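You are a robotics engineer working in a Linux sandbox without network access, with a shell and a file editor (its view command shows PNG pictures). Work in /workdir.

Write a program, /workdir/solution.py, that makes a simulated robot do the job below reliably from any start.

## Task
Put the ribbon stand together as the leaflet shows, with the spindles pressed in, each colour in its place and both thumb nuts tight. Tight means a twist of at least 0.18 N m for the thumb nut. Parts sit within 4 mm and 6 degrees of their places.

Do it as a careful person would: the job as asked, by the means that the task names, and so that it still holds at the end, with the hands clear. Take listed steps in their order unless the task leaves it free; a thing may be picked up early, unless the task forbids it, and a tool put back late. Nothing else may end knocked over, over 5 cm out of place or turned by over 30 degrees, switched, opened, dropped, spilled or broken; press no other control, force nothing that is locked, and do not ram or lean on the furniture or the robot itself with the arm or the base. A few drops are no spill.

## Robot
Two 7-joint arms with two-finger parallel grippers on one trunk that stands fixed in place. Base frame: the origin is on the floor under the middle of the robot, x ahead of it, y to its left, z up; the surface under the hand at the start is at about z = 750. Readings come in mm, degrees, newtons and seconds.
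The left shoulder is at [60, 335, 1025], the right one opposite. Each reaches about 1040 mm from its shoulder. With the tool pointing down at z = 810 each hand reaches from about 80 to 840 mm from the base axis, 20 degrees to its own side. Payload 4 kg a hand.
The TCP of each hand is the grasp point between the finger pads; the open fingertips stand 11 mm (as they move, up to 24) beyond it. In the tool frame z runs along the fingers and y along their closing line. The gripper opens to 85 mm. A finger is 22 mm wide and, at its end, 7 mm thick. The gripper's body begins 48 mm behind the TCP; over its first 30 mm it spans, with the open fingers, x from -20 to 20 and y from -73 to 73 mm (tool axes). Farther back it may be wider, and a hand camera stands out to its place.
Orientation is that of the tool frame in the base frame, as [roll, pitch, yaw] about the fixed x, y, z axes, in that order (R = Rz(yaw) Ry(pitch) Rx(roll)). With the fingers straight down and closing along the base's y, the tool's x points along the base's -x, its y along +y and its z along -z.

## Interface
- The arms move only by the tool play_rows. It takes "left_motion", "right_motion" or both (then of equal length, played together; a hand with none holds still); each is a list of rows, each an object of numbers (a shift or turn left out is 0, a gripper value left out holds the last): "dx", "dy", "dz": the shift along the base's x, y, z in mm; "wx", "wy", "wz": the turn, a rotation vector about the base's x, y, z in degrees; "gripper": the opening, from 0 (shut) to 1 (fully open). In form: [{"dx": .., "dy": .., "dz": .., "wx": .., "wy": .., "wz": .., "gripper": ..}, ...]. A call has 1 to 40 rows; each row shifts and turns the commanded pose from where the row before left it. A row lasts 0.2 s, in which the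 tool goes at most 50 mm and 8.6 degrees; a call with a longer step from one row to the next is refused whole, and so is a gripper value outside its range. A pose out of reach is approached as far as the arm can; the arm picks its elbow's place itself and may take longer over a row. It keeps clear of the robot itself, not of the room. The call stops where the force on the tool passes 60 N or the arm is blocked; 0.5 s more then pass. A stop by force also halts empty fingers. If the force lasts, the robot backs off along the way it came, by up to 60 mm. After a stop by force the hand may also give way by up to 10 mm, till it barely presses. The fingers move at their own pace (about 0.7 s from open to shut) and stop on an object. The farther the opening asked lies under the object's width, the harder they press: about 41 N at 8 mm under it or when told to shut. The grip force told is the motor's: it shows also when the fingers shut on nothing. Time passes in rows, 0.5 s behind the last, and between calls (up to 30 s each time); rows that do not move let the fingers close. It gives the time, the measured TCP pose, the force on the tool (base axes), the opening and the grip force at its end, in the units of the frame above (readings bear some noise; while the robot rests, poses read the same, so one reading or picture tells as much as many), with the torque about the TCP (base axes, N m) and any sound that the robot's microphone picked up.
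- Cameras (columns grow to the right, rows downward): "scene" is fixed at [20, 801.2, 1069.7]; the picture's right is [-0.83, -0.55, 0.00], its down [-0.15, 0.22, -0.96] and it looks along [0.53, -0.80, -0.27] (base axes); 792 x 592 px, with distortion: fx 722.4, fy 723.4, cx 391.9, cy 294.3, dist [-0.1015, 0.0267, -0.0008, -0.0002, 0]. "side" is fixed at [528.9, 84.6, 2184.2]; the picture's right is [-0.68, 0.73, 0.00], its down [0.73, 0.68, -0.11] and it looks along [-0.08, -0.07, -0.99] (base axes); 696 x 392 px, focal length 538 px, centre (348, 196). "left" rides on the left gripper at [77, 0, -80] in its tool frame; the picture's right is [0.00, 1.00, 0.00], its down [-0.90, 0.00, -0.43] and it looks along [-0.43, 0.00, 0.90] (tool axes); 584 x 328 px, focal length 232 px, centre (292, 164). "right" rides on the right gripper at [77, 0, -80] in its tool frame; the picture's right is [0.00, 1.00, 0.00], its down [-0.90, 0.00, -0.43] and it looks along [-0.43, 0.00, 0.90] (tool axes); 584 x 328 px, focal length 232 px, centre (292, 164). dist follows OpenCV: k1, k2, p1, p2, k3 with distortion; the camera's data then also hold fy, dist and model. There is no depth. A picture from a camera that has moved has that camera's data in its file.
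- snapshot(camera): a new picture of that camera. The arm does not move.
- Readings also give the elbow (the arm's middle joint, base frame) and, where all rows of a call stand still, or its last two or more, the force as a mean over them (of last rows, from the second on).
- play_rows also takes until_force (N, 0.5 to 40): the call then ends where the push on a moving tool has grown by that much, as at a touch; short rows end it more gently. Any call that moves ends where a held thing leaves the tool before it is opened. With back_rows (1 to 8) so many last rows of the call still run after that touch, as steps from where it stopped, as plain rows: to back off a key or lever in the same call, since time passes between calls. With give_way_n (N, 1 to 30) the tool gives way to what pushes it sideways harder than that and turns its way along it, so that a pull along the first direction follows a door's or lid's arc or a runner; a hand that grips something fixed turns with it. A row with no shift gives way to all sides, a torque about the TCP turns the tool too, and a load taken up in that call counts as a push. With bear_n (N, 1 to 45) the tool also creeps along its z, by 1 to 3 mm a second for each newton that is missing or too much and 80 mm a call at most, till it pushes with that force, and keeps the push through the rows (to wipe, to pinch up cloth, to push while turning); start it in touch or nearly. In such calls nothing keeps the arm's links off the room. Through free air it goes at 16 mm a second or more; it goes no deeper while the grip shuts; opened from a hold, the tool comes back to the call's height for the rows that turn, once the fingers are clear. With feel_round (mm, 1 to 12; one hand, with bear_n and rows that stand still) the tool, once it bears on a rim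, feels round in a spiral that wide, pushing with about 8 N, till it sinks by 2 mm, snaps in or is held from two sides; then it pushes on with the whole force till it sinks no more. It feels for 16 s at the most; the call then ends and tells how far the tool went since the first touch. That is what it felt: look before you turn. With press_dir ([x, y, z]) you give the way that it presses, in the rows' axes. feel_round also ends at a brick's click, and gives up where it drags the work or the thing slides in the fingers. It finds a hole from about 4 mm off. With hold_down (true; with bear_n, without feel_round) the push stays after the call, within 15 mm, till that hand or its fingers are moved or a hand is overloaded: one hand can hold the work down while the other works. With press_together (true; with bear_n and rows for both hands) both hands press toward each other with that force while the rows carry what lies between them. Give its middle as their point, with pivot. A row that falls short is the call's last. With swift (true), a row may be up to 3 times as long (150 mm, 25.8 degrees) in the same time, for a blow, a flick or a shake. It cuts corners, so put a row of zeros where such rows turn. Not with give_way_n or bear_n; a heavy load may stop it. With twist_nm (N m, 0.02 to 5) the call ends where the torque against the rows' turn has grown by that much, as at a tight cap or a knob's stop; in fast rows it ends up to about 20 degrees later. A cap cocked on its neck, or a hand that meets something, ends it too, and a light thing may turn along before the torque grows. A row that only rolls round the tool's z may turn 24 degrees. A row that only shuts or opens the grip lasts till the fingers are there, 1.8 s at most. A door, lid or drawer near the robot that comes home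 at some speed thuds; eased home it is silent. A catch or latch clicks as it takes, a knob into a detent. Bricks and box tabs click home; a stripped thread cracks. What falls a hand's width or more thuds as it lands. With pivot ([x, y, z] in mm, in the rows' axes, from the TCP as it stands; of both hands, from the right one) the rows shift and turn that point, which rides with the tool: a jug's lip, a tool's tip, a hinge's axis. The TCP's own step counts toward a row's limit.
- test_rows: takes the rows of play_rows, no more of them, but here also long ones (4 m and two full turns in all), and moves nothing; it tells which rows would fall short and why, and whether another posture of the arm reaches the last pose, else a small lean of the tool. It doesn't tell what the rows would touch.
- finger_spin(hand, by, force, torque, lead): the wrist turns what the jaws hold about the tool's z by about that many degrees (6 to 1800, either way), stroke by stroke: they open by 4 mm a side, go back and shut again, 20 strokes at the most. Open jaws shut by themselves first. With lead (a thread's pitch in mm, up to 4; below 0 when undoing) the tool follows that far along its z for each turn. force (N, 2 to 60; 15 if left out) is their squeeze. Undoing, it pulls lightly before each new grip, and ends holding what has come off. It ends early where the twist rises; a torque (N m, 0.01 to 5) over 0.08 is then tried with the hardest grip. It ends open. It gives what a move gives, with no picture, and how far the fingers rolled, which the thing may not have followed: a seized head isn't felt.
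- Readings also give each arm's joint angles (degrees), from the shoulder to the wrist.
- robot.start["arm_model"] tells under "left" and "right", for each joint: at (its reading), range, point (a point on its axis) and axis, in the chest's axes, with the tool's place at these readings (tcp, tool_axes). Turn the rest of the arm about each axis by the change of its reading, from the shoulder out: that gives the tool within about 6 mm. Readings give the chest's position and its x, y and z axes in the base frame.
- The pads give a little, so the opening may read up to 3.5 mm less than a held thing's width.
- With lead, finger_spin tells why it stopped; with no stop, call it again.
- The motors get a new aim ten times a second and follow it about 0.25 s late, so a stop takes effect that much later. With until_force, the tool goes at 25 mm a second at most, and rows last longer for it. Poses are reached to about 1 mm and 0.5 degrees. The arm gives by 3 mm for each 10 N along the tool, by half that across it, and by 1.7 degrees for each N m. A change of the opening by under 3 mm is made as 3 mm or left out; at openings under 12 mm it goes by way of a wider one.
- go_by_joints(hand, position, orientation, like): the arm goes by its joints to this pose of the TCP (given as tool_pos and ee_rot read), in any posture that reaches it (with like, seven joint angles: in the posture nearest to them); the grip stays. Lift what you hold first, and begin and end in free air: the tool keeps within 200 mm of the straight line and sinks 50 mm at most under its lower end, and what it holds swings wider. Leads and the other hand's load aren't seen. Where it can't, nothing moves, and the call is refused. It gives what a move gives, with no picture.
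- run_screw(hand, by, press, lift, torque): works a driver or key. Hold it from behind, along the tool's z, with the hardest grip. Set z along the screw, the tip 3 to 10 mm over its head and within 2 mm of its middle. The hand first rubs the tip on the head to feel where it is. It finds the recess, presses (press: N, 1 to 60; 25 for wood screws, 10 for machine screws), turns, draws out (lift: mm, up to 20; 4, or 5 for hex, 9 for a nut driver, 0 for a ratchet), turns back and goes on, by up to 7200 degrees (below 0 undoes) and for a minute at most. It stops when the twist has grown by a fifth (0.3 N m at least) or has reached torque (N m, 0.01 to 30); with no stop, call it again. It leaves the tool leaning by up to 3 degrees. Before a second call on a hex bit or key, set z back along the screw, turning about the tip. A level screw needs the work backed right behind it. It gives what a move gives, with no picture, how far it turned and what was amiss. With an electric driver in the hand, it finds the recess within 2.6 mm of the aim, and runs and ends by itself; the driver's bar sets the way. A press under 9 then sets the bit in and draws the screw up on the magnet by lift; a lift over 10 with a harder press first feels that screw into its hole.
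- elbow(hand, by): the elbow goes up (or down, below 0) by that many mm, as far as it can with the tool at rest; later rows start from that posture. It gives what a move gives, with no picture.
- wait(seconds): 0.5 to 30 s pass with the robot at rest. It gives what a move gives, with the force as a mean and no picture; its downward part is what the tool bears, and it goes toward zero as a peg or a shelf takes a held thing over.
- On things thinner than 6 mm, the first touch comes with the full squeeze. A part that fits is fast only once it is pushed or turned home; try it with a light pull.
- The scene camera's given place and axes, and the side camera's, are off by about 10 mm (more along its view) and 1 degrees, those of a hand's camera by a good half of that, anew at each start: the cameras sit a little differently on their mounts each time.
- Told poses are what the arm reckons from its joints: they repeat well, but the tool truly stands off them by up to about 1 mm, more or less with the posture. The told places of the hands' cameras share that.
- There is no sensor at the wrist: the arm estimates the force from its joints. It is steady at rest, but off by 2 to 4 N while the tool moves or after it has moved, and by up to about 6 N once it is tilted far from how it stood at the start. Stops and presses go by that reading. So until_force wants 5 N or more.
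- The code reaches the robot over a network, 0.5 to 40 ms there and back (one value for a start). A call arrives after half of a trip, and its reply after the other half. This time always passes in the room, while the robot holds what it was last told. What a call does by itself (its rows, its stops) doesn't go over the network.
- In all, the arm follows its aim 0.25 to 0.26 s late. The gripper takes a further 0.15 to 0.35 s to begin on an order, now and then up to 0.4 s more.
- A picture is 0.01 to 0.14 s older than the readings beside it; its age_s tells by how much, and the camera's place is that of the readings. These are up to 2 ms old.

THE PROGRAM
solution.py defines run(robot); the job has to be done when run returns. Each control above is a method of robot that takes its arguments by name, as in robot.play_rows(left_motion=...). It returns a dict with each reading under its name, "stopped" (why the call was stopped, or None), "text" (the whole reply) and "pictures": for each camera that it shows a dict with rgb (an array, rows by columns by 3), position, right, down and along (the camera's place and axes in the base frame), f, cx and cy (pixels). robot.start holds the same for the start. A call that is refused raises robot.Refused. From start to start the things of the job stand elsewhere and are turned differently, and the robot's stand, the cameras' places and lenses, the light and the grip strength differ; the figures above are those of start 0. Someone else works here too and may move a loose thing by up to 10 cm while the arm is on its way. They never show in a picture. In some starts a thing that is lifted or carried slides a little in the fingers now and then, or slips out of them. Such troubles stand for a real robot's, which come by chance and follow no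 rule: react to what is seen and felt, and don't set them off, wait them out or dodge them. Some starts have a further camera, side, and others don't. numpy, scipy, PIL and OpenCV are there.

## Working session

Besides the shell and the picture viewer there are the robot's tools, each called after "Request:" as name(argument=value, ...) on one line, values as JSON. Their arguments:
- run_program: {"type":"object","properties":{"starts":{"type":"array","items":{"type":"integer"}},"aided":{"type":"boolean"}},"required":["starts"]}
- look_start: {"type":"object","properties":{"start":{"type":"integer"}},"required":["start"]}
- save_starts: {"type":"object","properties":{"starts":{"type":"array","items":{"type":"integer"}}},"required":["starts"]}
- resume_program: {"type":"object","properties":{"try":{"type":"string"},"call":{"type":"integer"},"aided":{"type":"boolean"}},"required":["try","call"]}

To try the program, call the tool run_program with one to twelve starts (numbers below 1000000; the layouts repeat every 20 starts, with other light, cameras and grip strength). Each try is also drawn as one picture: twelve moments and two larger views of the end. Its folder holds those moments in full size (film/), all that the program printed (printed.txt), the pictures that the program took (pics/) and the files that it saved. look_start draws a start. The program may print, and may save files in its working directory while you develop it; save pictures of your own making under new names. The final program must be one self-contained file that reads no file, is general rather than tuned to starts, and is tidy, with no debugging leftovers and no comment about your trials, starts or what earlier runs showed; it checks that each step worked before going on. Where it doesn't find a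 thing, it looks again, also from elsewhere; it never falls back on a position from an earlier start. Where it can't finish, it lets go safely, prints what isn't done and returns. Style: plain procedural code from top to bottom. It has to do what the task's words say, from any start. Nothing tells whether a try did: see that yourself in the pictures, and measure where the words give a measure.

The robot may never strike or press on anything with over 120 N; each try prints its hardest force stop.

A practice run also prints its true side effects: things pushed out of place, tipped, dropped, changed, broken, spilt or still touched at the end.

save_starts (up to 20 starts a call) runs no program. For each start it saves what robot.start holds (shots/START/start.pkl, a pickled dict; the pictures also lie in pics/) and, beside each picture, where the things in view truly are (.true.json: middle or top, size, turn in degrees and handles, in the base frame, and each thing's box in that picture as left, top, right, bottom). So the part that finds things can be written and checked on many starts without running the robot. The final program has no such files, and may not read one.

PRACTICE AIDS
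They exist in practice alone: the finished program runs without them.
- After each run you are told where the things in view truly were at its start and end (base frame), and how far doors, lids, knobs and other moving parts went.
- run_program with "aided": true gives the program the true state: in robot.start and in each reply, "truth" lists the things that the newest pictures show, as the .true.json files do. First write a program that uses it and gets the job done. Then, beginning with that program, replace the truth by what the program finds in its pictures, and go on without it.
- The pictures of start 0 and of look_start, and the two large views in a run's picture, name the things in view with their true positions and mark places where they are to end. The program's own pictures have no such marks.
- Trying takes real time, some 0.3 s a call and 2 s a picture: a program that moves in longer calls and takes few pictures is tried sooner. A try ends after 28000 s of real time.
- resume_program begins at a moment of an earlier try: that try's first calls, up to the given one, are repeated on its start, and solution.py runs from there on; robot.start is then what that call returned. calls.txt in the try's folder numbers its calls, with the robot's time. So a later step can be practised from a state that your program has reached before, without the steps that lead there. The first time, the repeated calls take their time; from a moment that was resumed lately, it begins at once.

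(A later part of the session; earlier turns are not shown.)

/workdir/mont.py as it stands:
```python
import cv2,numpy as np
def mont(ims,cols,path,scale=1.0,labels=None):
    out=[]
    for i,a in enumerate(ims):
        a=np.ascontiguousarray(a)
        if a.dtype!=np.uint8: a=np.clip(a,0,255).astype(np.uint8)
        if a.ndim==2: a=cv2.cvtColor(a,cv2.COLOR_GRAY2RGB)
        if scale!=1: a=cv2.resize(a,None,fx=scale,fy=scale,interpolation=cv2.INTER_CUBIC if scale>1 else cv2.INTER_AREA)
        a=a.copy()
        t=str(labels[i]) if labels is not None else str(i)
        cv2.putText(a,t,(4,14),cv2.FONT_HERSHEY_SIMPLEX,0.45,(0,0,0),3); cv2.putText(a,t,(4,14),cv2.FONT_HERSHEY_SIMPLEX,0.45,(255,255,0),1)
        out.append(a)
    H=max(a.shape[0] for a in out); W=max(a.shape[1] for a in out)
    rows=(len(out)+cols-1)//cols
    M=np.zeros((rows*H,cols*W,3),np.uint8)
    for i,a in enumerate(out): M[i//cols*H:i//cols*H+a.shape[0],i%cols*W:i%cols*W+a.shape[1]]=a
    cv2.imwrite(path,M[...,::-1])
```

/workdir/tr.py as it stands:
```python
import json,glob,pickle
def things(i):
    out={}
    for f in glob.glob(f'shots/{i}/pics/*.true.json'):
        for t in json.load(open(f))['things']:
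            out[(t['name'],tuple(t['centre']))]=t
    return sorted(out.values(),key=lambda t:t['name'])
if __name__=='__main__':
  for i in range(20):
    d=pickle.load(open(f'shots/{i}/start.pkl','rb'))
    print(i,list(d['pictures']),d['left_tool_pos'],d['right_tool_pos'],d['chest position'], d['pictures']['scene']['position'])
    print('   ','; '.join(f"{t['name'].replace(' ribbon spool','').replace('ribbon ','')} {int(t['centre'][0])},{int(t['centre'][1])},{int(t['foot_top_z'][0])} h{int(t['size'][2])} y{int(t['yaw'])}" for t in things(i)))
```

View /workdir/v/a.png

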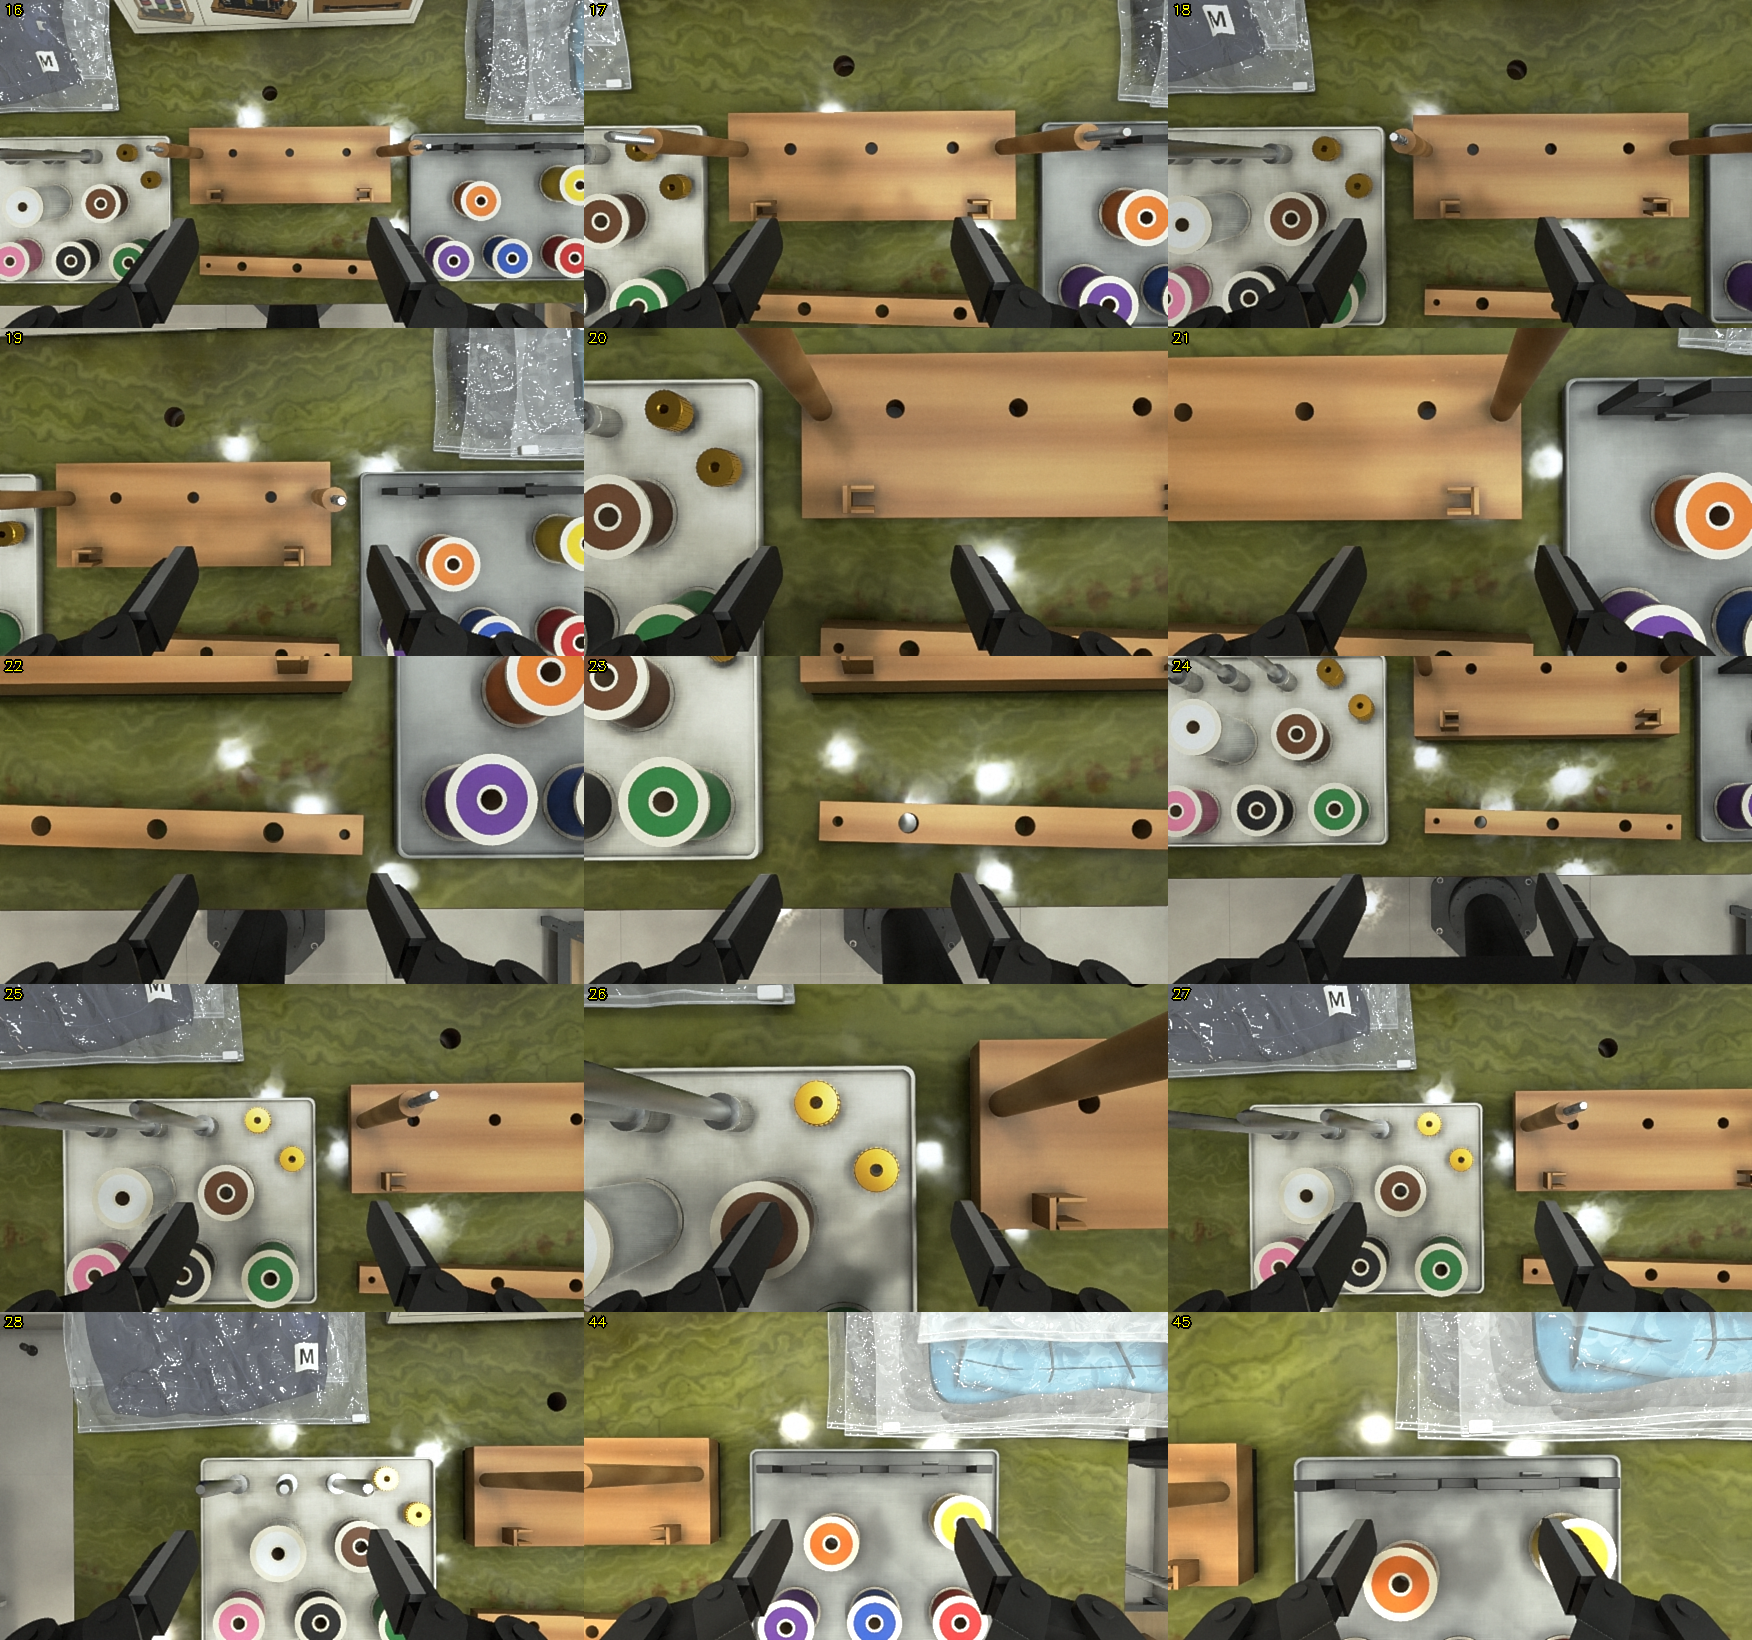

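View /workdir/v/b.png

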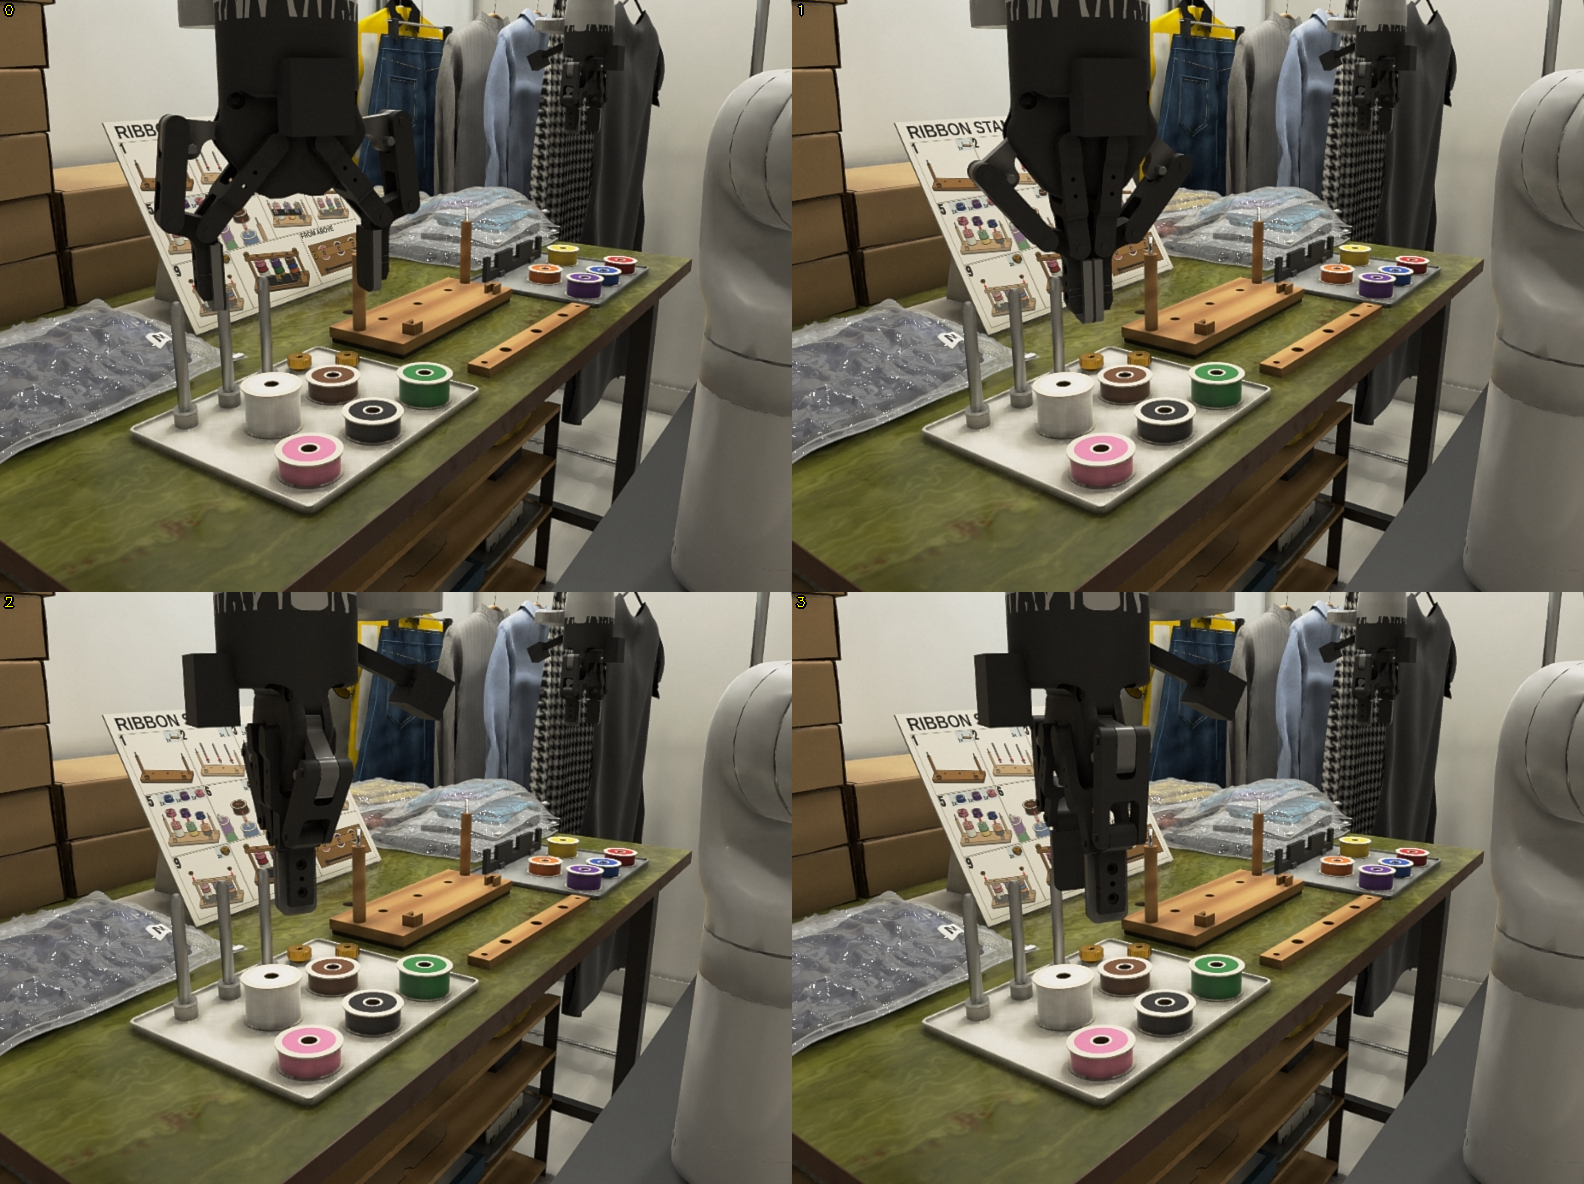

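```bash
cd /workdir; cat > vz.py <<'E'
import numpy as np, cv2, pickle
from scipy.spatial.transform import Rotation as Rot
from scipy.optimize import least_squares
from scipy.ndimage import map_coordinates
def mkview(p,corr=np.zeros(6)):
    A=np.array([p['right'],p['down'],p['along']],float).T
    u,_,vt=np.linalg.svd(A); A=u@vt
    return dict(rgb=p['rgb'],pos=np.array(p['position'],float)+A@corr[:3],A=A@Rot.from_rotvec(corr[3:6],degrees=True).as_matrix(),f=p['f']*(1+(corr[6] if len(corr)>6 else 0)),c=np.array([p['cx'],p['cy']])+OFF)
OFF=np.array([-0.5,-0.5])
def proj(v,P):
    q=(np.asarray(P,float)-v['pos'])@v['A']
    return q[...,:2]/np.maximum(q[...,2:],1)*v['f']+v['c']
def back(v,uv,z):
    uv=np.asarray(uv,float); d=np.concatenate([(uv-v['c'])/v['f'],np.ones(uv.shape[:-1]+(1,))],-1)@v['A'].T
    return v['pos']+d*((z-v['pos'][2])/d[...,2:])
def samp(v,P):
    uv=proj(v,P).astype(np.float32); sh=uv.shape[:-1]
    uv=uv.reshape(-1,sh[-1],2)
    return cv2.remap(v['rgb'].astype(np.float32),uv[...,0],uv[...,1],cv2.INTER_CUBIC,borderValue=(np.nan,)*3).reshape(sh+(3,))
def ortho(v,c,z,hx,hy,res):
    xs=c[0]+np.arange(hx,-hx-1e-6,-res); ys=c[1]+np.arange(hy,-hy-1e-6,-res)
    X,Y=np.meshgrid(xs,ys,indexing='ij'); return samp(v,np.stack([X,Y,np.full_like(X,z)],-1))
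def circle(v,c,z,r,w,n=48,it=4):
    c=np.array(c[:2],float); a=np.arange(n)*2*np.pi/n; D=np.c_[np.cos(a),np.sin(a)]
    for k in range(it):
        t=np.arange(-w,w+.01,.1); P=c+D[:,None]*(r+t)[None,:,None]
        s=samp(v,np.concatenate([P,np.full(P.shape[:2]+(1,),z)],-1))
        g=np.linalg.norm(s[:,6:]-s[:,:-6],axis=-1); ok=np.isfinite(g).all(1)
        if ok.sum()<n*.7: return None
        e=t[3:-3][np.nan_to_num(g).argmax(1)]
        M=np.c_[D,np.ones(n)][ok]; e=e[ok]; W=np.ones(len(e))
        for _ in range(8):
            x=np.linalg.lstsq(M*W[:,None],e*W,rcond=None)[0]; res=e-M@x; W=1/np.sqrt(1+(res/.3)**2)
        c+=x[:2]; r+=x[2]; w=max(w*.6,1.5)
    return c,r,np.median(abs(res)),(abs(res)<.5).sum()/n
E
cat > t2.py <<'E'
from vz import *
from mont import mont
import tr
s=pickle.load(open('runs/003_start0/shots.pkl','rb'))
T={t['name'].split()[0]:t for t in tr.things(0) if 'spool' in t['name']}
out={}
for cam in ('left','right'):
    obs=[]
    for i,p in enumerate(s):
        if p['cam']!=cam or p['tag']=='grip': continue
        v=mkview(p)
        for n,t in T.items():
            if n=='white': continue
            c=np.array(t['centre'][:2],float); z=t['foot_top_z'][1]
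            uv=proj(v,[*c,z])
            if not(25<uv[0]<560 and 25<uv[1]<300): continue
            # coarse
            o=ortho(v,c,z,45,45,1.0); g=np.nan_to_num(o.min(-1))
            yy,xx=np.mgrid[-29:30,-29:30]; rr=np.hypot(xx,yy); tp=(((rr>23)&(rr<28))|((rr>7)&(rr<9))).astype(np.float32)
            m=cv2.matchTemplate(g.astype(np.float32),tp,cv2.TM_CCOEFF_NORMED); k=np.unravel_index(m.argmax(),m.shape)
            if m.max()<.6: continue
            c0=c+16-np.array(k)
            f=circle(v,c0,z,22.5,2.5)
            if f is None or f[3]<.85: continue
            obs.append((i,n,proj(v,[*f[0],z]),f[1],f[0]-c))
    names=sorted(set(o[1] for o in obs))
    def res(x):
        r=[]
        for i,n,uv,rad,_ in obs:
            v=mkview(s[i],x[:6]); k=names.index(n)
            r.append(back(v,uv,T[n]['foot_top_z'][1])[:2]-x[6+2*k:8+2*k])
        return np.concatenate(r)
    x0=np.r_[np.zeros(6),np.concatenate([T[n]['centre'][:2] for n in names])]
    print(cam,len(obs),'raw',np.std([o[4] for o in obs],axis=0),np.mean([o[3] for o in obs]))
    f=least_squares(res,x0,loss='soft_l1',f_scale=.5)
    print(f.x[:6].round(2),np.std(f.fun)); print(names,(f.x[6:]-x0[6:]).round(1))
    r=f.fun.reshape(-1,2)
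    for i in sorted(set(o[0] for o in obs)):
        k=[j for j,o in enumerate(obs) if o[0]==i]; print(i,len(k),r[k].mean(0).round(2),r[k].std(0).round(2))
    out[cam]=f.x[:6]
pickle.dump(out,open('cal0.pkl','wb'))
for i in range(0,20,2):
    d=pickle.load(open(f'shots/{i}/start.pkl','rb'))
    for h in ('left',):
        p=d['pictures'][h]; R=Rot.from_euler('xyz',d[h+'_ee_rot'],degrees=True).as_matrix()
        print(i,(R.T@(p['position']-d[h+'_tool_pos'])).round(1),(R.T@p['along']).round(3),(R.T@p['right']).round(3),p['f'],p['cx'],p['rgb'].shape,p.get('dist'))
E
python3 t2.py
```

```text
left 46 raw [4.00437226 3.38406365] 21.736210285646283
[ 5.32 -2.85 -0.29  0.31 -0.15  0.39] 0.12168647535567831
['black', 'blue', 'brown', 'green', 'orange', 'pink', 'purple'] [ 0.3 -0.5  0.4 -1.   0.3 -0.6  0.3 -0.6  0.3 -1.1  0.3 -0.4  0.3 -1. ]
0 4 [-0.02 -0.07] [0.03 0.03]
1 4 [ 0.04 -0.01] [0.04 0.04]
2 4 [0.06 0.04] [0.04 0.08]
3 4 [-0.12  0.06] [0.01 0.09]
4 4 [-0.15  0.1 ] [0.04 0.03]
5 2 [-0.11 -0.22] [0.08 0.02]
6 4 [-0.01  0.16] [0.1  0.06]
7 4 [ 0.31 -0.05] [0.03 0.08]
16 5 [ 0.06 -0.03] [0.07 0.06]
18 1 [-0.06 -0.06] [0. 0.]
19 1 [0.01 0.09] [0. 0.]
22 1 [-0.02 -0.  ] [0. 0.]
23 1 [ 0.08 -0.22] [0. 0.]
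24 3 [0.08 0.01] [0.06 0.03]
25 2 [-0.19 -0.08] [0.04 0.02]
27 2 [-0.15 -0.04] [0.03 0.02]
right 32 raw [2.31399406 2.1302676 ] 21.07528857375344
[ 1.57  0.53 -4.38 -0.35  0.02  0.37] 0.07703034640202953
['blue', 'orange', 'purple', 'red', 'yellow'] [0.5 1.6 0.4 1.3 0.6 1.3 0.5 1.8 0.1 1.7]
8 4 [ 0.08 -0.09] [0.08 0.04]
9 3 [0.06 0.07] [0.03 0.02]
10 4 [-0.05  0.07] [0.01 0.09]
11 5 [-0.02  0.01] [0.05 0.09]
12 3 [-0.06  0.02] [0.03 0.1 ]
13 3 [0.05 0.  ] [0.03 0.03]
14 4 [-0.04  0.02] [0.04 0.05]
15 5 [ 0.01 -0.05] [0.06 0.02]
44 1 [-0.12 -0.05] [0. 0.]
0 [ 77.5  -0.8 -79.8] [-0.431  0.001  0.902] [-0.001  1.    -0.002] 231.7 292.0 (328, 584, 3) None
2 [ 78.   -0.2 -79.9] [-0.43   0.001  0.903] [ 0.  1. -0.] 231.7 292.0 (328, 584, 3) None
4 [ 77.8   0.6 -79.9] [-0.431 -0.     0.902] [-0.  1.  0.] 231.7 292.0 (328, 584, 3) None
6 [ 76.6   0.8 -80.1] [-0.429 -0.001  0.903] [-0.     1.     0.001] 231.7 292.0 (328, 584, 3) None
8 [ 76.8   0.8 -80. ] [-0.428 -0.001  0.904] [-0.001  1.     0.001] 231.7 292.0 (328, 584, 3) None
10 [ 76.4   0.9 -80.1] [-0.431 -0.001  0.903] [-0.001  1.     0.001] 231.7 292.0 (328, 584, 3) None
12 [ 76.5  -0.4 -79.7] [-0.431 -0.001  0.902] [-0.001  1.     0.   ] 231.7 292.0 (328, 584, 3) None
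14 [ 76.5   0.3 -80. ] [-0.429  0.     0.903] [-0.001  1.    -0.001] 231.7 292.0 (328, 584, 3) None
16 [ 76.4   0.4 -80. ] [-0.43   0.002  0.903] [-0.001  1.    -0.002] 231.7 292.0 (328, 584, 3) None
18 [ 77.2   1.  -79.8] [-0.429  0.     0.903] [0.003 1.    0.001] 231.7 292.0 (328, 584, 3) None
```

```bash
cd /workdir; cat > t3.py <<'E'
from vz import *
from mont import mont
s=pickle.load(open('runs/003_start0/shots.pkl','rb')); cal=pickle.load(open('cal0.pkl','rb'))
for i,p in enumerate(s):
    h=p['cam']
    if h=='scene' or i%2: continue
    d=p['read']; R=Rot.from_euler('xyz',d[h+'_ee_rot'],degrees=True).as_matrix()
    print(i,h,(R.T@(p['position']-d[h+'_tool_pos'])).round(1),(R.T@p['along']).round(4),(R.T@p['right']).round(4))
V=lambda i: mkview(s[i],cal[s[i]['cam']])
def grid(v,c,z,hx,hy,res,step=10):
    o=np.nan_to_num(ortho(v,c,z,hx,hy,res)).clip(0,255).astype(np.uint8).copy()
    for x in np.arange(-(hx//step)*step,hx+1,step):
        r=int(round((hx-x)/res)); cv2.line(o,(0,r),(8,r),(0,255,255),1); cv2.putText(o,str(int(x)),(10,r+4),0,.35,(0,255,255))
    for y in np.arange(-(hy//step)*step,hy+1,step):
        r=int(round((hy-y)/res)); cv2.line(o,(r,0),(r,8),(0,255,255),1); cv2.putText(o,str(int(y)),(r-8,20),0,.35,(0,255,255))
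    return o
if __name__=='__main__':
  # base holes: triangulate z
  for nm,c0,r,idx,zs in (('hole',(535,82),6,(16,17,18,20,24),np.arange(764,780,2.)),('barhole',(362,-10),7,(16,22,23,24),[760,762,764]),('nut',(528,232),14,(25,26,27,20,28,18),np.arange(764,776,2.))):
    for z in zs:
        f=[circle(V(i),c0,z,r,5) for i in idx]
        f=[q for q in f if q is not None]
        print(nm,z,np.mean([q[0] for q in f],0).round(1),np.std([q[0] for q in f],0).round(2),np.round([q[1] for q in f],1))
E
python3 t3.py
```

```text
0 left [ 77.4  -0.7 -80. ] [-0.4321  0.0011  0.9018] [-2.0e-04  1.0e+00 -1.3e-03]
2 left [ 76.4   1.1 -79.9] [-0.4287 -0.0018  0.9034] [-0.     1.     0.002]
4 left [ 76.3   0.4 -80. ] [-0.4297 -0.001   0.903 ] [-9.e-04  1.e+00  7.e-04]
6 left [ 77.2   0.3 -80.1] [-0.4301 -0.0014  0.9028] [-9.0e-04  1.0e+00  1.2e-03]
8 right [ 77.2   1.2 -79.3] [-4.306e-01  9.000e-04  9.026e-01] [-0.001   1.     -0.0016]
10 right [ 78.1   0.5 -79.2] [-0.43    0.      0.9029] [-1.6e-03  1.0e+00 -8.0e-04]
12 right [ 76.4  -1.3 -79.3] [-0.4292 -0.001   0.9032] [-1.3e-03  1.0e+00  5.0e-04]
14 right [ 77.7  -1.2 -78.8] [-4.294e-01  3.000e-04  9.031e-01] [-7.e-04  1.e+00 -6.e-04]
16 left [ 76.6   0.9 -80. ] [-0.4285 -0.0016  0.9035] [-0.0011  1.      0.0013]
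18 left [ 76.5   0.7 -80.2] [-4.286e-01 -6.000e-04  9.035e-01] [-1.2e-03  1.0e+00  1.0e-04]
20 left [ 76.8   0.6 -80.1] [-4.287e-01 -9.000e-04  9.035e-01] [-9.e-04  1.e+00  6.e-04]
22 left [ 76.6   0.5 -80.1] [-4.284e-01 -6.000e-04  9.036e-01] [-6.e-04  1.e+00  4.e-04]
24 left [ 76.5   0.7 -80.1] [-4.282e-01 -9.000e-04  9.037e-01] [-5.e-04  1.e+00  7.e-04]
26 left [ 76.7   0.6 -80.3] [-4.297e-01 -7.000e-04  9.030e-01] [-9.e-04  1.e+00  4.e-04]
28 left [ 76.8   0.9 -80. ] [-0.429  -0.0019  0.9033] [-0.0015  1.      0.0014]
30 left [ 77.    1.  -80.2] [-0.4294 -0.0025  0.9031] [-0.0011  1.      0.0022]
32 left [ 77.    1.  -80.2] [-0.4295 -0.0024  0.9031] [-0.0011  1.      0.0021]
34 left [ 77.    1.  -80.2] [-0.4295 -0.0024  0.9031] [-0.0011  1.      0.0021]
36 left [ 77.    1.  -80.3] [-0.4294 -0.0023  0.9031] [-0.0011  1.      0.0021]
38 left [ 77.    1.  -80.2] [-0.4294 -0.0025  0.9031] [-0.0011  1.      0.0022]
44 right [ 76.7  -1.4 -79.6] [-0.4288 -0.001   0.9034] [-1.e-03  1.e+00  6.e-04]
46 right [ 76.7  -1.3 -79.4] [-4.292e-01 -8.000e-04  9.032e-01] [-1.e-03  1.e+00  4.e-04]
hole 764.0 [535.   81.7] [1.65 1.32] [6.2 6.3 6.4 6.5 6.3]
hole 766.0 [534.5  81.5] [1.18 0.93] [6.1 6.3 6.4 6.5 6.2]
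hole 768.0 [534.   81.3] [0.71 0.52] [6.1 6.3 6.3 6.4 6.2]
hole 770.0 [533.6  81.1] [0.25 0.17] [6.1 6.2 6.3 6.3 6.1]
hole 772.0 [533.1  81. ] [0.24 0.23] [6.  6.1 6.2 6.2 6.1]
hole 774.0 [532.6  80.8] [0.72 0.6 ] [6.  6.1 6.2 6.1 6. ]
hole 776.0 [532.2  80.6] [1.19 0.96] [6.  6.  6.1 6.1 6. ]
hole 778.0 [532.4  80.1] [0.93 1.39] [5.9 6.  6.1 6. ]
barhole 760 [362.4 -10.6] [0.27 0.91] [7.  7.2 7.2 7. ]
barhole 762 [362.7 -10.4] [0.1  0.06] [6.9 7.1 7.1 7. ]
barhole 764 [362.9 -10.2] [0.45 0.94] [6.9 7.  7.  6.9]
nut 764.0 [530.3 233.2] [2.27 1.51] [11.9 11.3 10.7 12.3 14.4 13.1]
nut 766.0 [529.5 232.9] [1.52 1.1 ] [12.1 11.5 11.4 13.3 14.2 12.9]
nut 768.0 [530.  231.8] [1.49 1.79] [11.9 10.9 10.6 12.  15.3 12.5]
nut 770.0 [529.9 232.8] [1.65 1.24] [11.6 10.6 10.7 15.6 15.5 15.7]
nut 772.0 [529.9 232.5] [1.53 0.91] [11.8 10.8 10.5 15.8 15.1 16.4]
nut 774.0 [530.4 232.8] [1.75 0.87] [ 9.6 10.6 10.5 12.8 15.  16.5]
```

```bash
cd /workdir; cat > t4.py <<'E'
from vz import *
import tr
s=pickle.load(open('runs/003_start0/shots.pkl','rb')); cal=pickle.load(open('cal0.pkl','rb'))
T={t['name'].split()[0]:t for t in tr.things(0) if 'spool' in t['name']}
a=np.arcsin(.43); M=np.array([[0,1,0],[-np.cos(a),0,-np.sin(a)],[-np.sin(a),0,np.cos(a)]]).T
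def viatool(p):
    h=p['cam']; d=p['read']; R=Rot.from_euler('xyz',d[h+'_ee_rot'],degrees=True).as_matrix(); A=R@M
    return dict(p,position=np.array(d[h+'_tool_pos'])+R@[77,0,-80],right=A[:,0],down=A[:,1],along=A[:,2])
for cam in ('left','right'):
    obs=[]
    for i,p in enumerate(s):
        if p['cam']!=cam or p['tag']=='grip': continue
        v=mkview(p,cal[cam])
        for n,t in T.items():
            if n=='white': continue
            c=np.array(t['centre'][:2],float); z=t['foot_top_z'][1]
            uv=proj(v,[*c,z])
            if not(25<uv[0]<560 and 25<uv[1]<300): continue
            f=circle(v,c,z,21.5,2.5)
            if f is None or f[3]<.9: continue
            obs.append((i,n,proj(v,[*f[0],z]),f[1],f[0]-c))
    names=sorted(set(o[1] for o in obs))
    print(np.mean([o[3] for o in obs]),np.std([o[3] for o in obs]))
    for mode,conv in (('cam',lambda p:p),('tool',viatool)):
      for sel in (None,range(0,4) if cam=='left' else range(8,12)):
        def res(x):
            r=[]
            for i,n,uv,rad,_ in obs:
                if sel is not None and i not in sel: continue
                v=mkview(conv(s[i]),x[:6]); k=names.index(n)
                r.append(back(v,uv,T[n]['foot_top_z'][1])[:2]-x[6+2*k:8+2*k])
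            return np.concatenate(r)
        x0=np.r_[np.zeros(6),np.concatenate([T[n]['centre'][:2] for n in names])]
        f=least_squares(res,x0,loss='soft_l1',f_scale=.5)
        print(cam,mode,f.x[:6].round(2),np.std(f.fun).round(3),(f.x[6:]-x0[6:]).round(1))
E
python3 t4.py
```

```text
21.687257175720696 0.09885421839720836
left cam [ 5.32 -2.82 -0.3   0.31 -0.14  0.39] 0.118 [ 0.3 -0.5  0.4 -1.   0.3 -0.6  0.3 -0.6  0.3 -1.   0.3 -0.4  0.3 -1. ]
left cam [ 7.72 -2.28 -0.58  0.37 -0.79  1.44] 0.054 [  0.3   0.5 -26.1 -38.5  -0.5  -1.3  -1.6   0.4  -0.    0.    2.1   0.8
   0.    0. ]
left tool [ 5.55 -2.41 -0.    0.35 -0.22  0.47] 0.153 [ 0.4 -0.  -0.3 -0.4  0.3 -0.1  0.3 -0.1 -0.3 -0.6  0.4  0.  -0.2 -0.4]
left tool [-10.11  -5.51  26.49   0.46   5.02 -10.66] 0.114 [  6.   -9.5   7.6  30.9   4.8  11.3  22.8   1.    0.    0.  -10.9 -19.7
   0.    0. ]
21.500972067377436 0.10089355952806699
right cam [ 1.59  0.62 -4.59 -0.33  0.02  0.35] 0.074 [0.5 1.6 0.4 1.4 0.5 1.4 0.4 1.7 0.2 1.6]
right cam [ 6.04 -1.45  7.64 -0.38 -1.37  2.84] 0.053 [ 2.7  3.9  1.  -2.1  6.9 -0.3 -1.5  8.  -6.5  3. ]
right tool [ 1.01  0.52 -4.58 -0.35  0.11  0.36] 0.142 [-0.  -0.1 -0.  -0.1 -0.1 -0.1 -0.  -0.2 -0.  -0.2]
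right tool [ 3.97 -4.45 23.64 -0.45 -1.02  2.97] 0.089 [ 5.   2.1 -1.4 -6.1  8.9 -7.1  1.1 11.2 -9.7  6.6]
```

```bash
cd /workdir; cat > t5.py <<'E'
from vz import *
from mont import mont
s=pickle.load(open('runs/003_start0/shots.pkl','rb'))
cal={'left':np.array([5.55,-2.41,0,.35,-.22,.47]),'right':np.array([1.01,.52,-4.58,-.35,.11,.36])}
a=np.arcsin(.43); M=np.array([[0,1,0],[-np.cos(a),0,-np.sin(a)],[-np.sin(a),0,np.cos(a)]]).T
def viatool(p):
    h=p['cam']; d=p['read']; R=Rot.from_euler('xyz',d[h+'_ee_rot'],degrees=True).as_matrix(); A=R@M
    return dict(p,position=np.array(d[h+'_tool_pos'])+R@[77,0,-80],right=A[:,0],down=A[:,1],along=A[:,2])
V=lambda i: mkview(viatool(s[i]),cal[s[i]['cam']])
def grid(v,c,z,hx,hy,res,step=5):
    o=np.nan_to_num(ortho(v,c,z,hx,hy,res)).clip(0,255).astype(np.uint8).copy()
    for x in np.arange(-(hx//step)*step,hx+1,step):
        r=int(round((hx-x)/res)); cv2.line(o,(0,r),(8,r),(0,255,255),1); cv2.putText(o,str(int(x)),(10,r+4),0,.35,(0,255,255))
        for y in np.arange(-(hy//step)*step,hy+1,step): cv2.circle(o,(int(round((hy-y)/res)),r),1,(0,255,255),-1)
    for y in np.arange(-(hy//step)*step,hy+1,step):
        r=int(round((hy-y)/res)); cv2.line(o,(r,o.shape[0]),(r,o.shape[0]-8),(0,255,255),1); cv2.putText(o,str(int(y)),(r-8,o.shape[0]-12),0,.35,(0,255,255))
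    return o
def tri(obs):
    A=0;b=0
    for i,uv in obs:
        v=V(i); r=back(v,uv,0)-v['pos']; r/=np.linalg.norm(r); Q=np.eye(3)-np.outer(r,r); A=A+Q; b=b+Q@v['pos']
    P=np.linalg.solve(A,b); return P.round(1),[np.round(proj(V(i),P)-uv,1) for i,uv in obs]
if __name__=='__main__':
    ims=[grid(V(20),(475,105),787,25,25,.125),grid(V(21),(475,-105),787,25,25,.125),grid(V(23),(475,105),787,25,25,.125),grid(V(26),(475,105),787,25,25,.125),
     grid(V(26),(530,232),768,25,25,.125),grid(V(20),(530,232),768,25,25,.125),grid(V(28),(530,350),873,25,25,.125),grid(V(26),(530,295),768,25,25,.125),
     grid(V(19),(533,-132),887,25,25,.125),grid(V(18),(533,132),887,25,25,.125),grid(V(17),(533,-132),887,25,25,.125),grid(V(22),(380,-227),782,30,30,.15)]
    mont(ims,4,'v/a.png')
E
python3 t5.py
```

```text
(no output)
```

View /workdir/v/a.png

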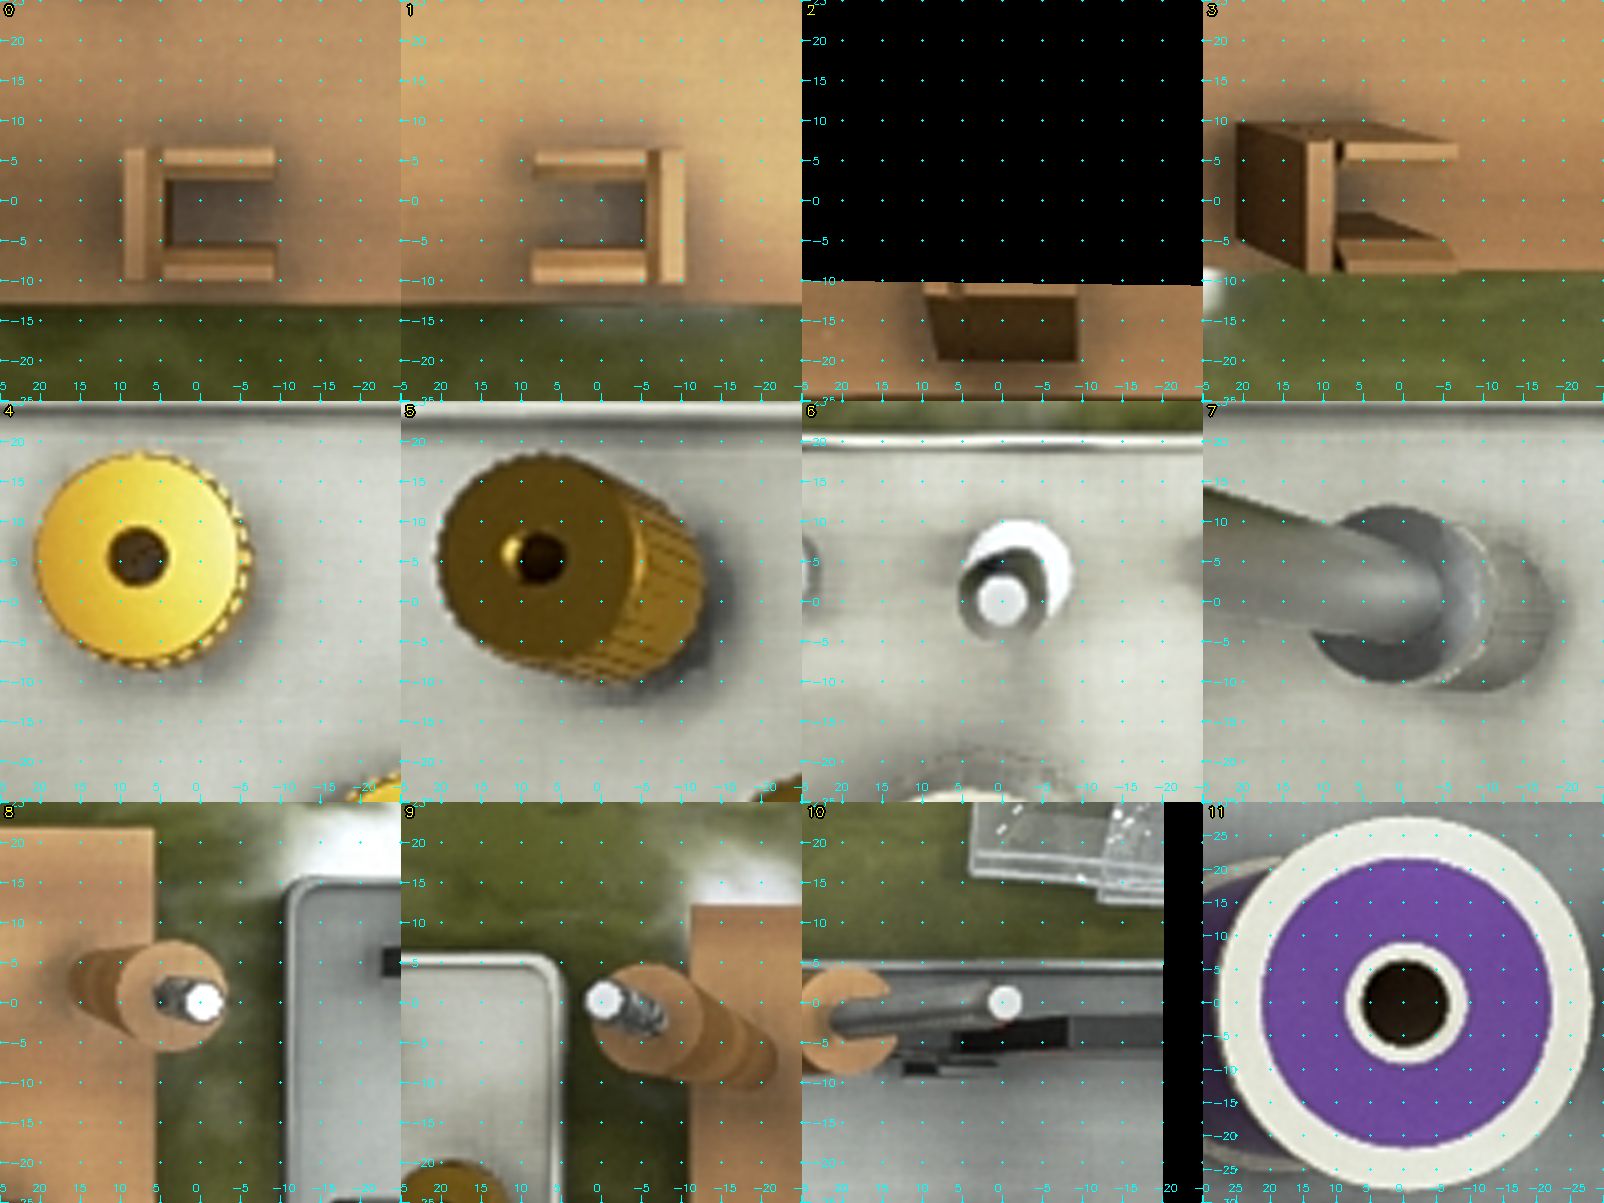

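```bash
cd /workdir; cat > t6.py <<'E'
from t5 import *
def scan(nm,c0,r,w,idx,zs):
    best=[]
    for z in zs:
        f=[circle(V(i),c0,z,r,w) for i in idx]; f=[q for q in f if q is not None]
        print(nm,z,np.mean([q[0] for q in f],0).round(1),np.std([q[0] for q in f],0).round(2),np.round([q[1] for q in f],1))
scan('nuthole',(536,240),3.7,2.5,(25,26,27,28,18),[767,768,769,770,771])
scan('nuthole2',(496,206),3.7,3.5,(25,26,27,28,18,20),[768,769,770])
scan('hole',(533,82),6.2,2,(16,17,18,20,24),[770,771,772])
scan('holeR',(533,-82),6.2,2,(16,17,18,19,21),[771])
scan('post',(533,-132),8,2.5,(19,17),[864,866,868,870,872])
scan('barend',(358.4,-142),4,2.5,(22,24),[762])
scan('barend',(366.8,122),4,2.5,(23,24,25),[762])
scan('spoolhole',(380,-227),6.5,1.5,(22,11,12),[782])
scan('spoolout',(380,-227),28,1.5,(22,11,12),[782])
def zfit(c,h,idx,zs):
    o=[]
    for z in zs:
        g=[cv2.GaussianBlur(ortho(V(i),c,z,h[0],h[1],.25).mean(-1),(0,0),1) for i in idx]
        e=[np.hypot(*np.gradient(a)) for a in g]
        o.append(np.mean([np.corrcoef(e[0].ravel(),b.ravel())[0,1] for b in e[1:]]))
    print(c,dict(zip(zs,np.round(o,2).tolist())))
zfit((473,105),(10,11),(20,26,18),list(range(782,794)))
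ims=[grid(V(45),(538,-315),794,25,125,.16,10),grid(V(46),(538,-315),794,25,125,.16,10),grid(V(17),(515,0),771,65,155,.2,10)]
mont(ims[:2],1,'v/a.png')
s2=pickle.load(open('runs/002_start0/shots.pkl','rb'))
def side(v,x,yc,z0,z1,hy,res):
    Z,Y=np.meshgrid(np.arange(z1,z0-1e-6,-res),yc+np.arange(hy,-hy-1e-6,-res),indexing='ij')
    o=np.nan_to_num(samp(v,np.stack([np.full_like(Z,x),Y,Z],-1))).clip(0,255).astype(np.uint8).copy()
    for z in range(z0,z1+1,10):
        r=int(round((z1-z)/res)); cv2.putText(o,str(z),(0,r+4),0,.35,(0,255,255))
        for y in range(-hy,hy+1,10): cv2.circle(o,(int(round((hy-y)/res)),r),1,(0,255,255),-1)
    for y in range(-hy,hy+1,10): cv2.putText(o,str(y),(int(round((hy-y)/res))-8,10),0,.35,(0,255,255))
    return o
mont([np.clip(ims[0]*1.5,0,255),np.clip(side(mkview(s2[15],cal['right']),534,-313.5,740,810,120,.16)*1.5,0,255),side(V(26),530,295,750,830,30,.16)],1,'v/a.png')
E
python3 t6.py
```

```text
nuthole 767 [535.5 240. ] [0.27 0.49] [3.6 3.8 3.5 3.3 3.4]
nuthole 768 [535.3 239.9] [0.22 0.17] [3.5 3.8 3.5 3.3 3.4]
nuthole 769 [535.3 239.7] [0.17 0.21] [3.5 3.8 3.4 3.2 3.4]
nuthole 770 [535.2 239.6] [0.1  0.53] [3.5 3.7 3.4 3.2 3.4]
nuthole 771 [535.1 239.4] [0.09 0.82] [3.5 3.7 3.4 3.2 3.4]
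nuthole2 768 [495.1 204.8] [0.15 0.21] [3.7 3.9 3.5 3.3 3.7 3.3]
nuthole2 769 [495.2 204.6] [0.08 0.37] [3.7 3.8 3.5 3.3 3.6 3.3]
nuthole2 770 [495.3 204.5] [0.1  0.73] [3.7 3.8 3.5 3.3 3.6 3.3]
hole 770 [533.3  81.6] [0.07 0.15] [6.  6.2 6.2 6.3 6.1]
hole 771 [533.   81.5] [0.17 0.08] [6.  6.1 6.2 6.2 6.1]
hole 772 [532.8  81.5] [0.4  0.25] [6.  6.1 6.2 6.2 6.1]
holeR 771 [533.  -82.3] [0.09 0.18] [6.1 6.2 6.1 6.2 6.3]
post 864 [ 533.3 -133. ] [0.28 0.32] [8.1 8.4]
post 866 [ 533.2 -131.9] [0.12 0.37] [8.  8.2]
post 868 [ 533.2 -130.8] [0.   1.09] [7.9 8.1]
post 870 [ 533.6 -132.1] [0.37 0.54] [7.8 7.3]
post 872 [ 532.7 -132.3] [0.62 1.07] [7.7 8.1]
barend 762 [ 357.7 -141.6] [0.11 0.21] [3.7 3.5]
barend 762 [367.1 122.2] [0.14 0.18] [3.7 3.5 3.7]
spoolhole 782 [ 380.  -227.1] [0.17 0.14] [6.6 6.1 6. ]
spoolout 782 [ 380.1 -227.1] [0.27 0.07] [28.1 28.5 28.4]
(473, 105) {782: 0.3, 783: 0.33, 784: 0.46, 785: 0.37, 786: 0.24, 787: 0.16, 788: 0.17, 789: 0.09, 790: 0.09, 791: 0.1, 792: 0.1, 793: 0.07}
```

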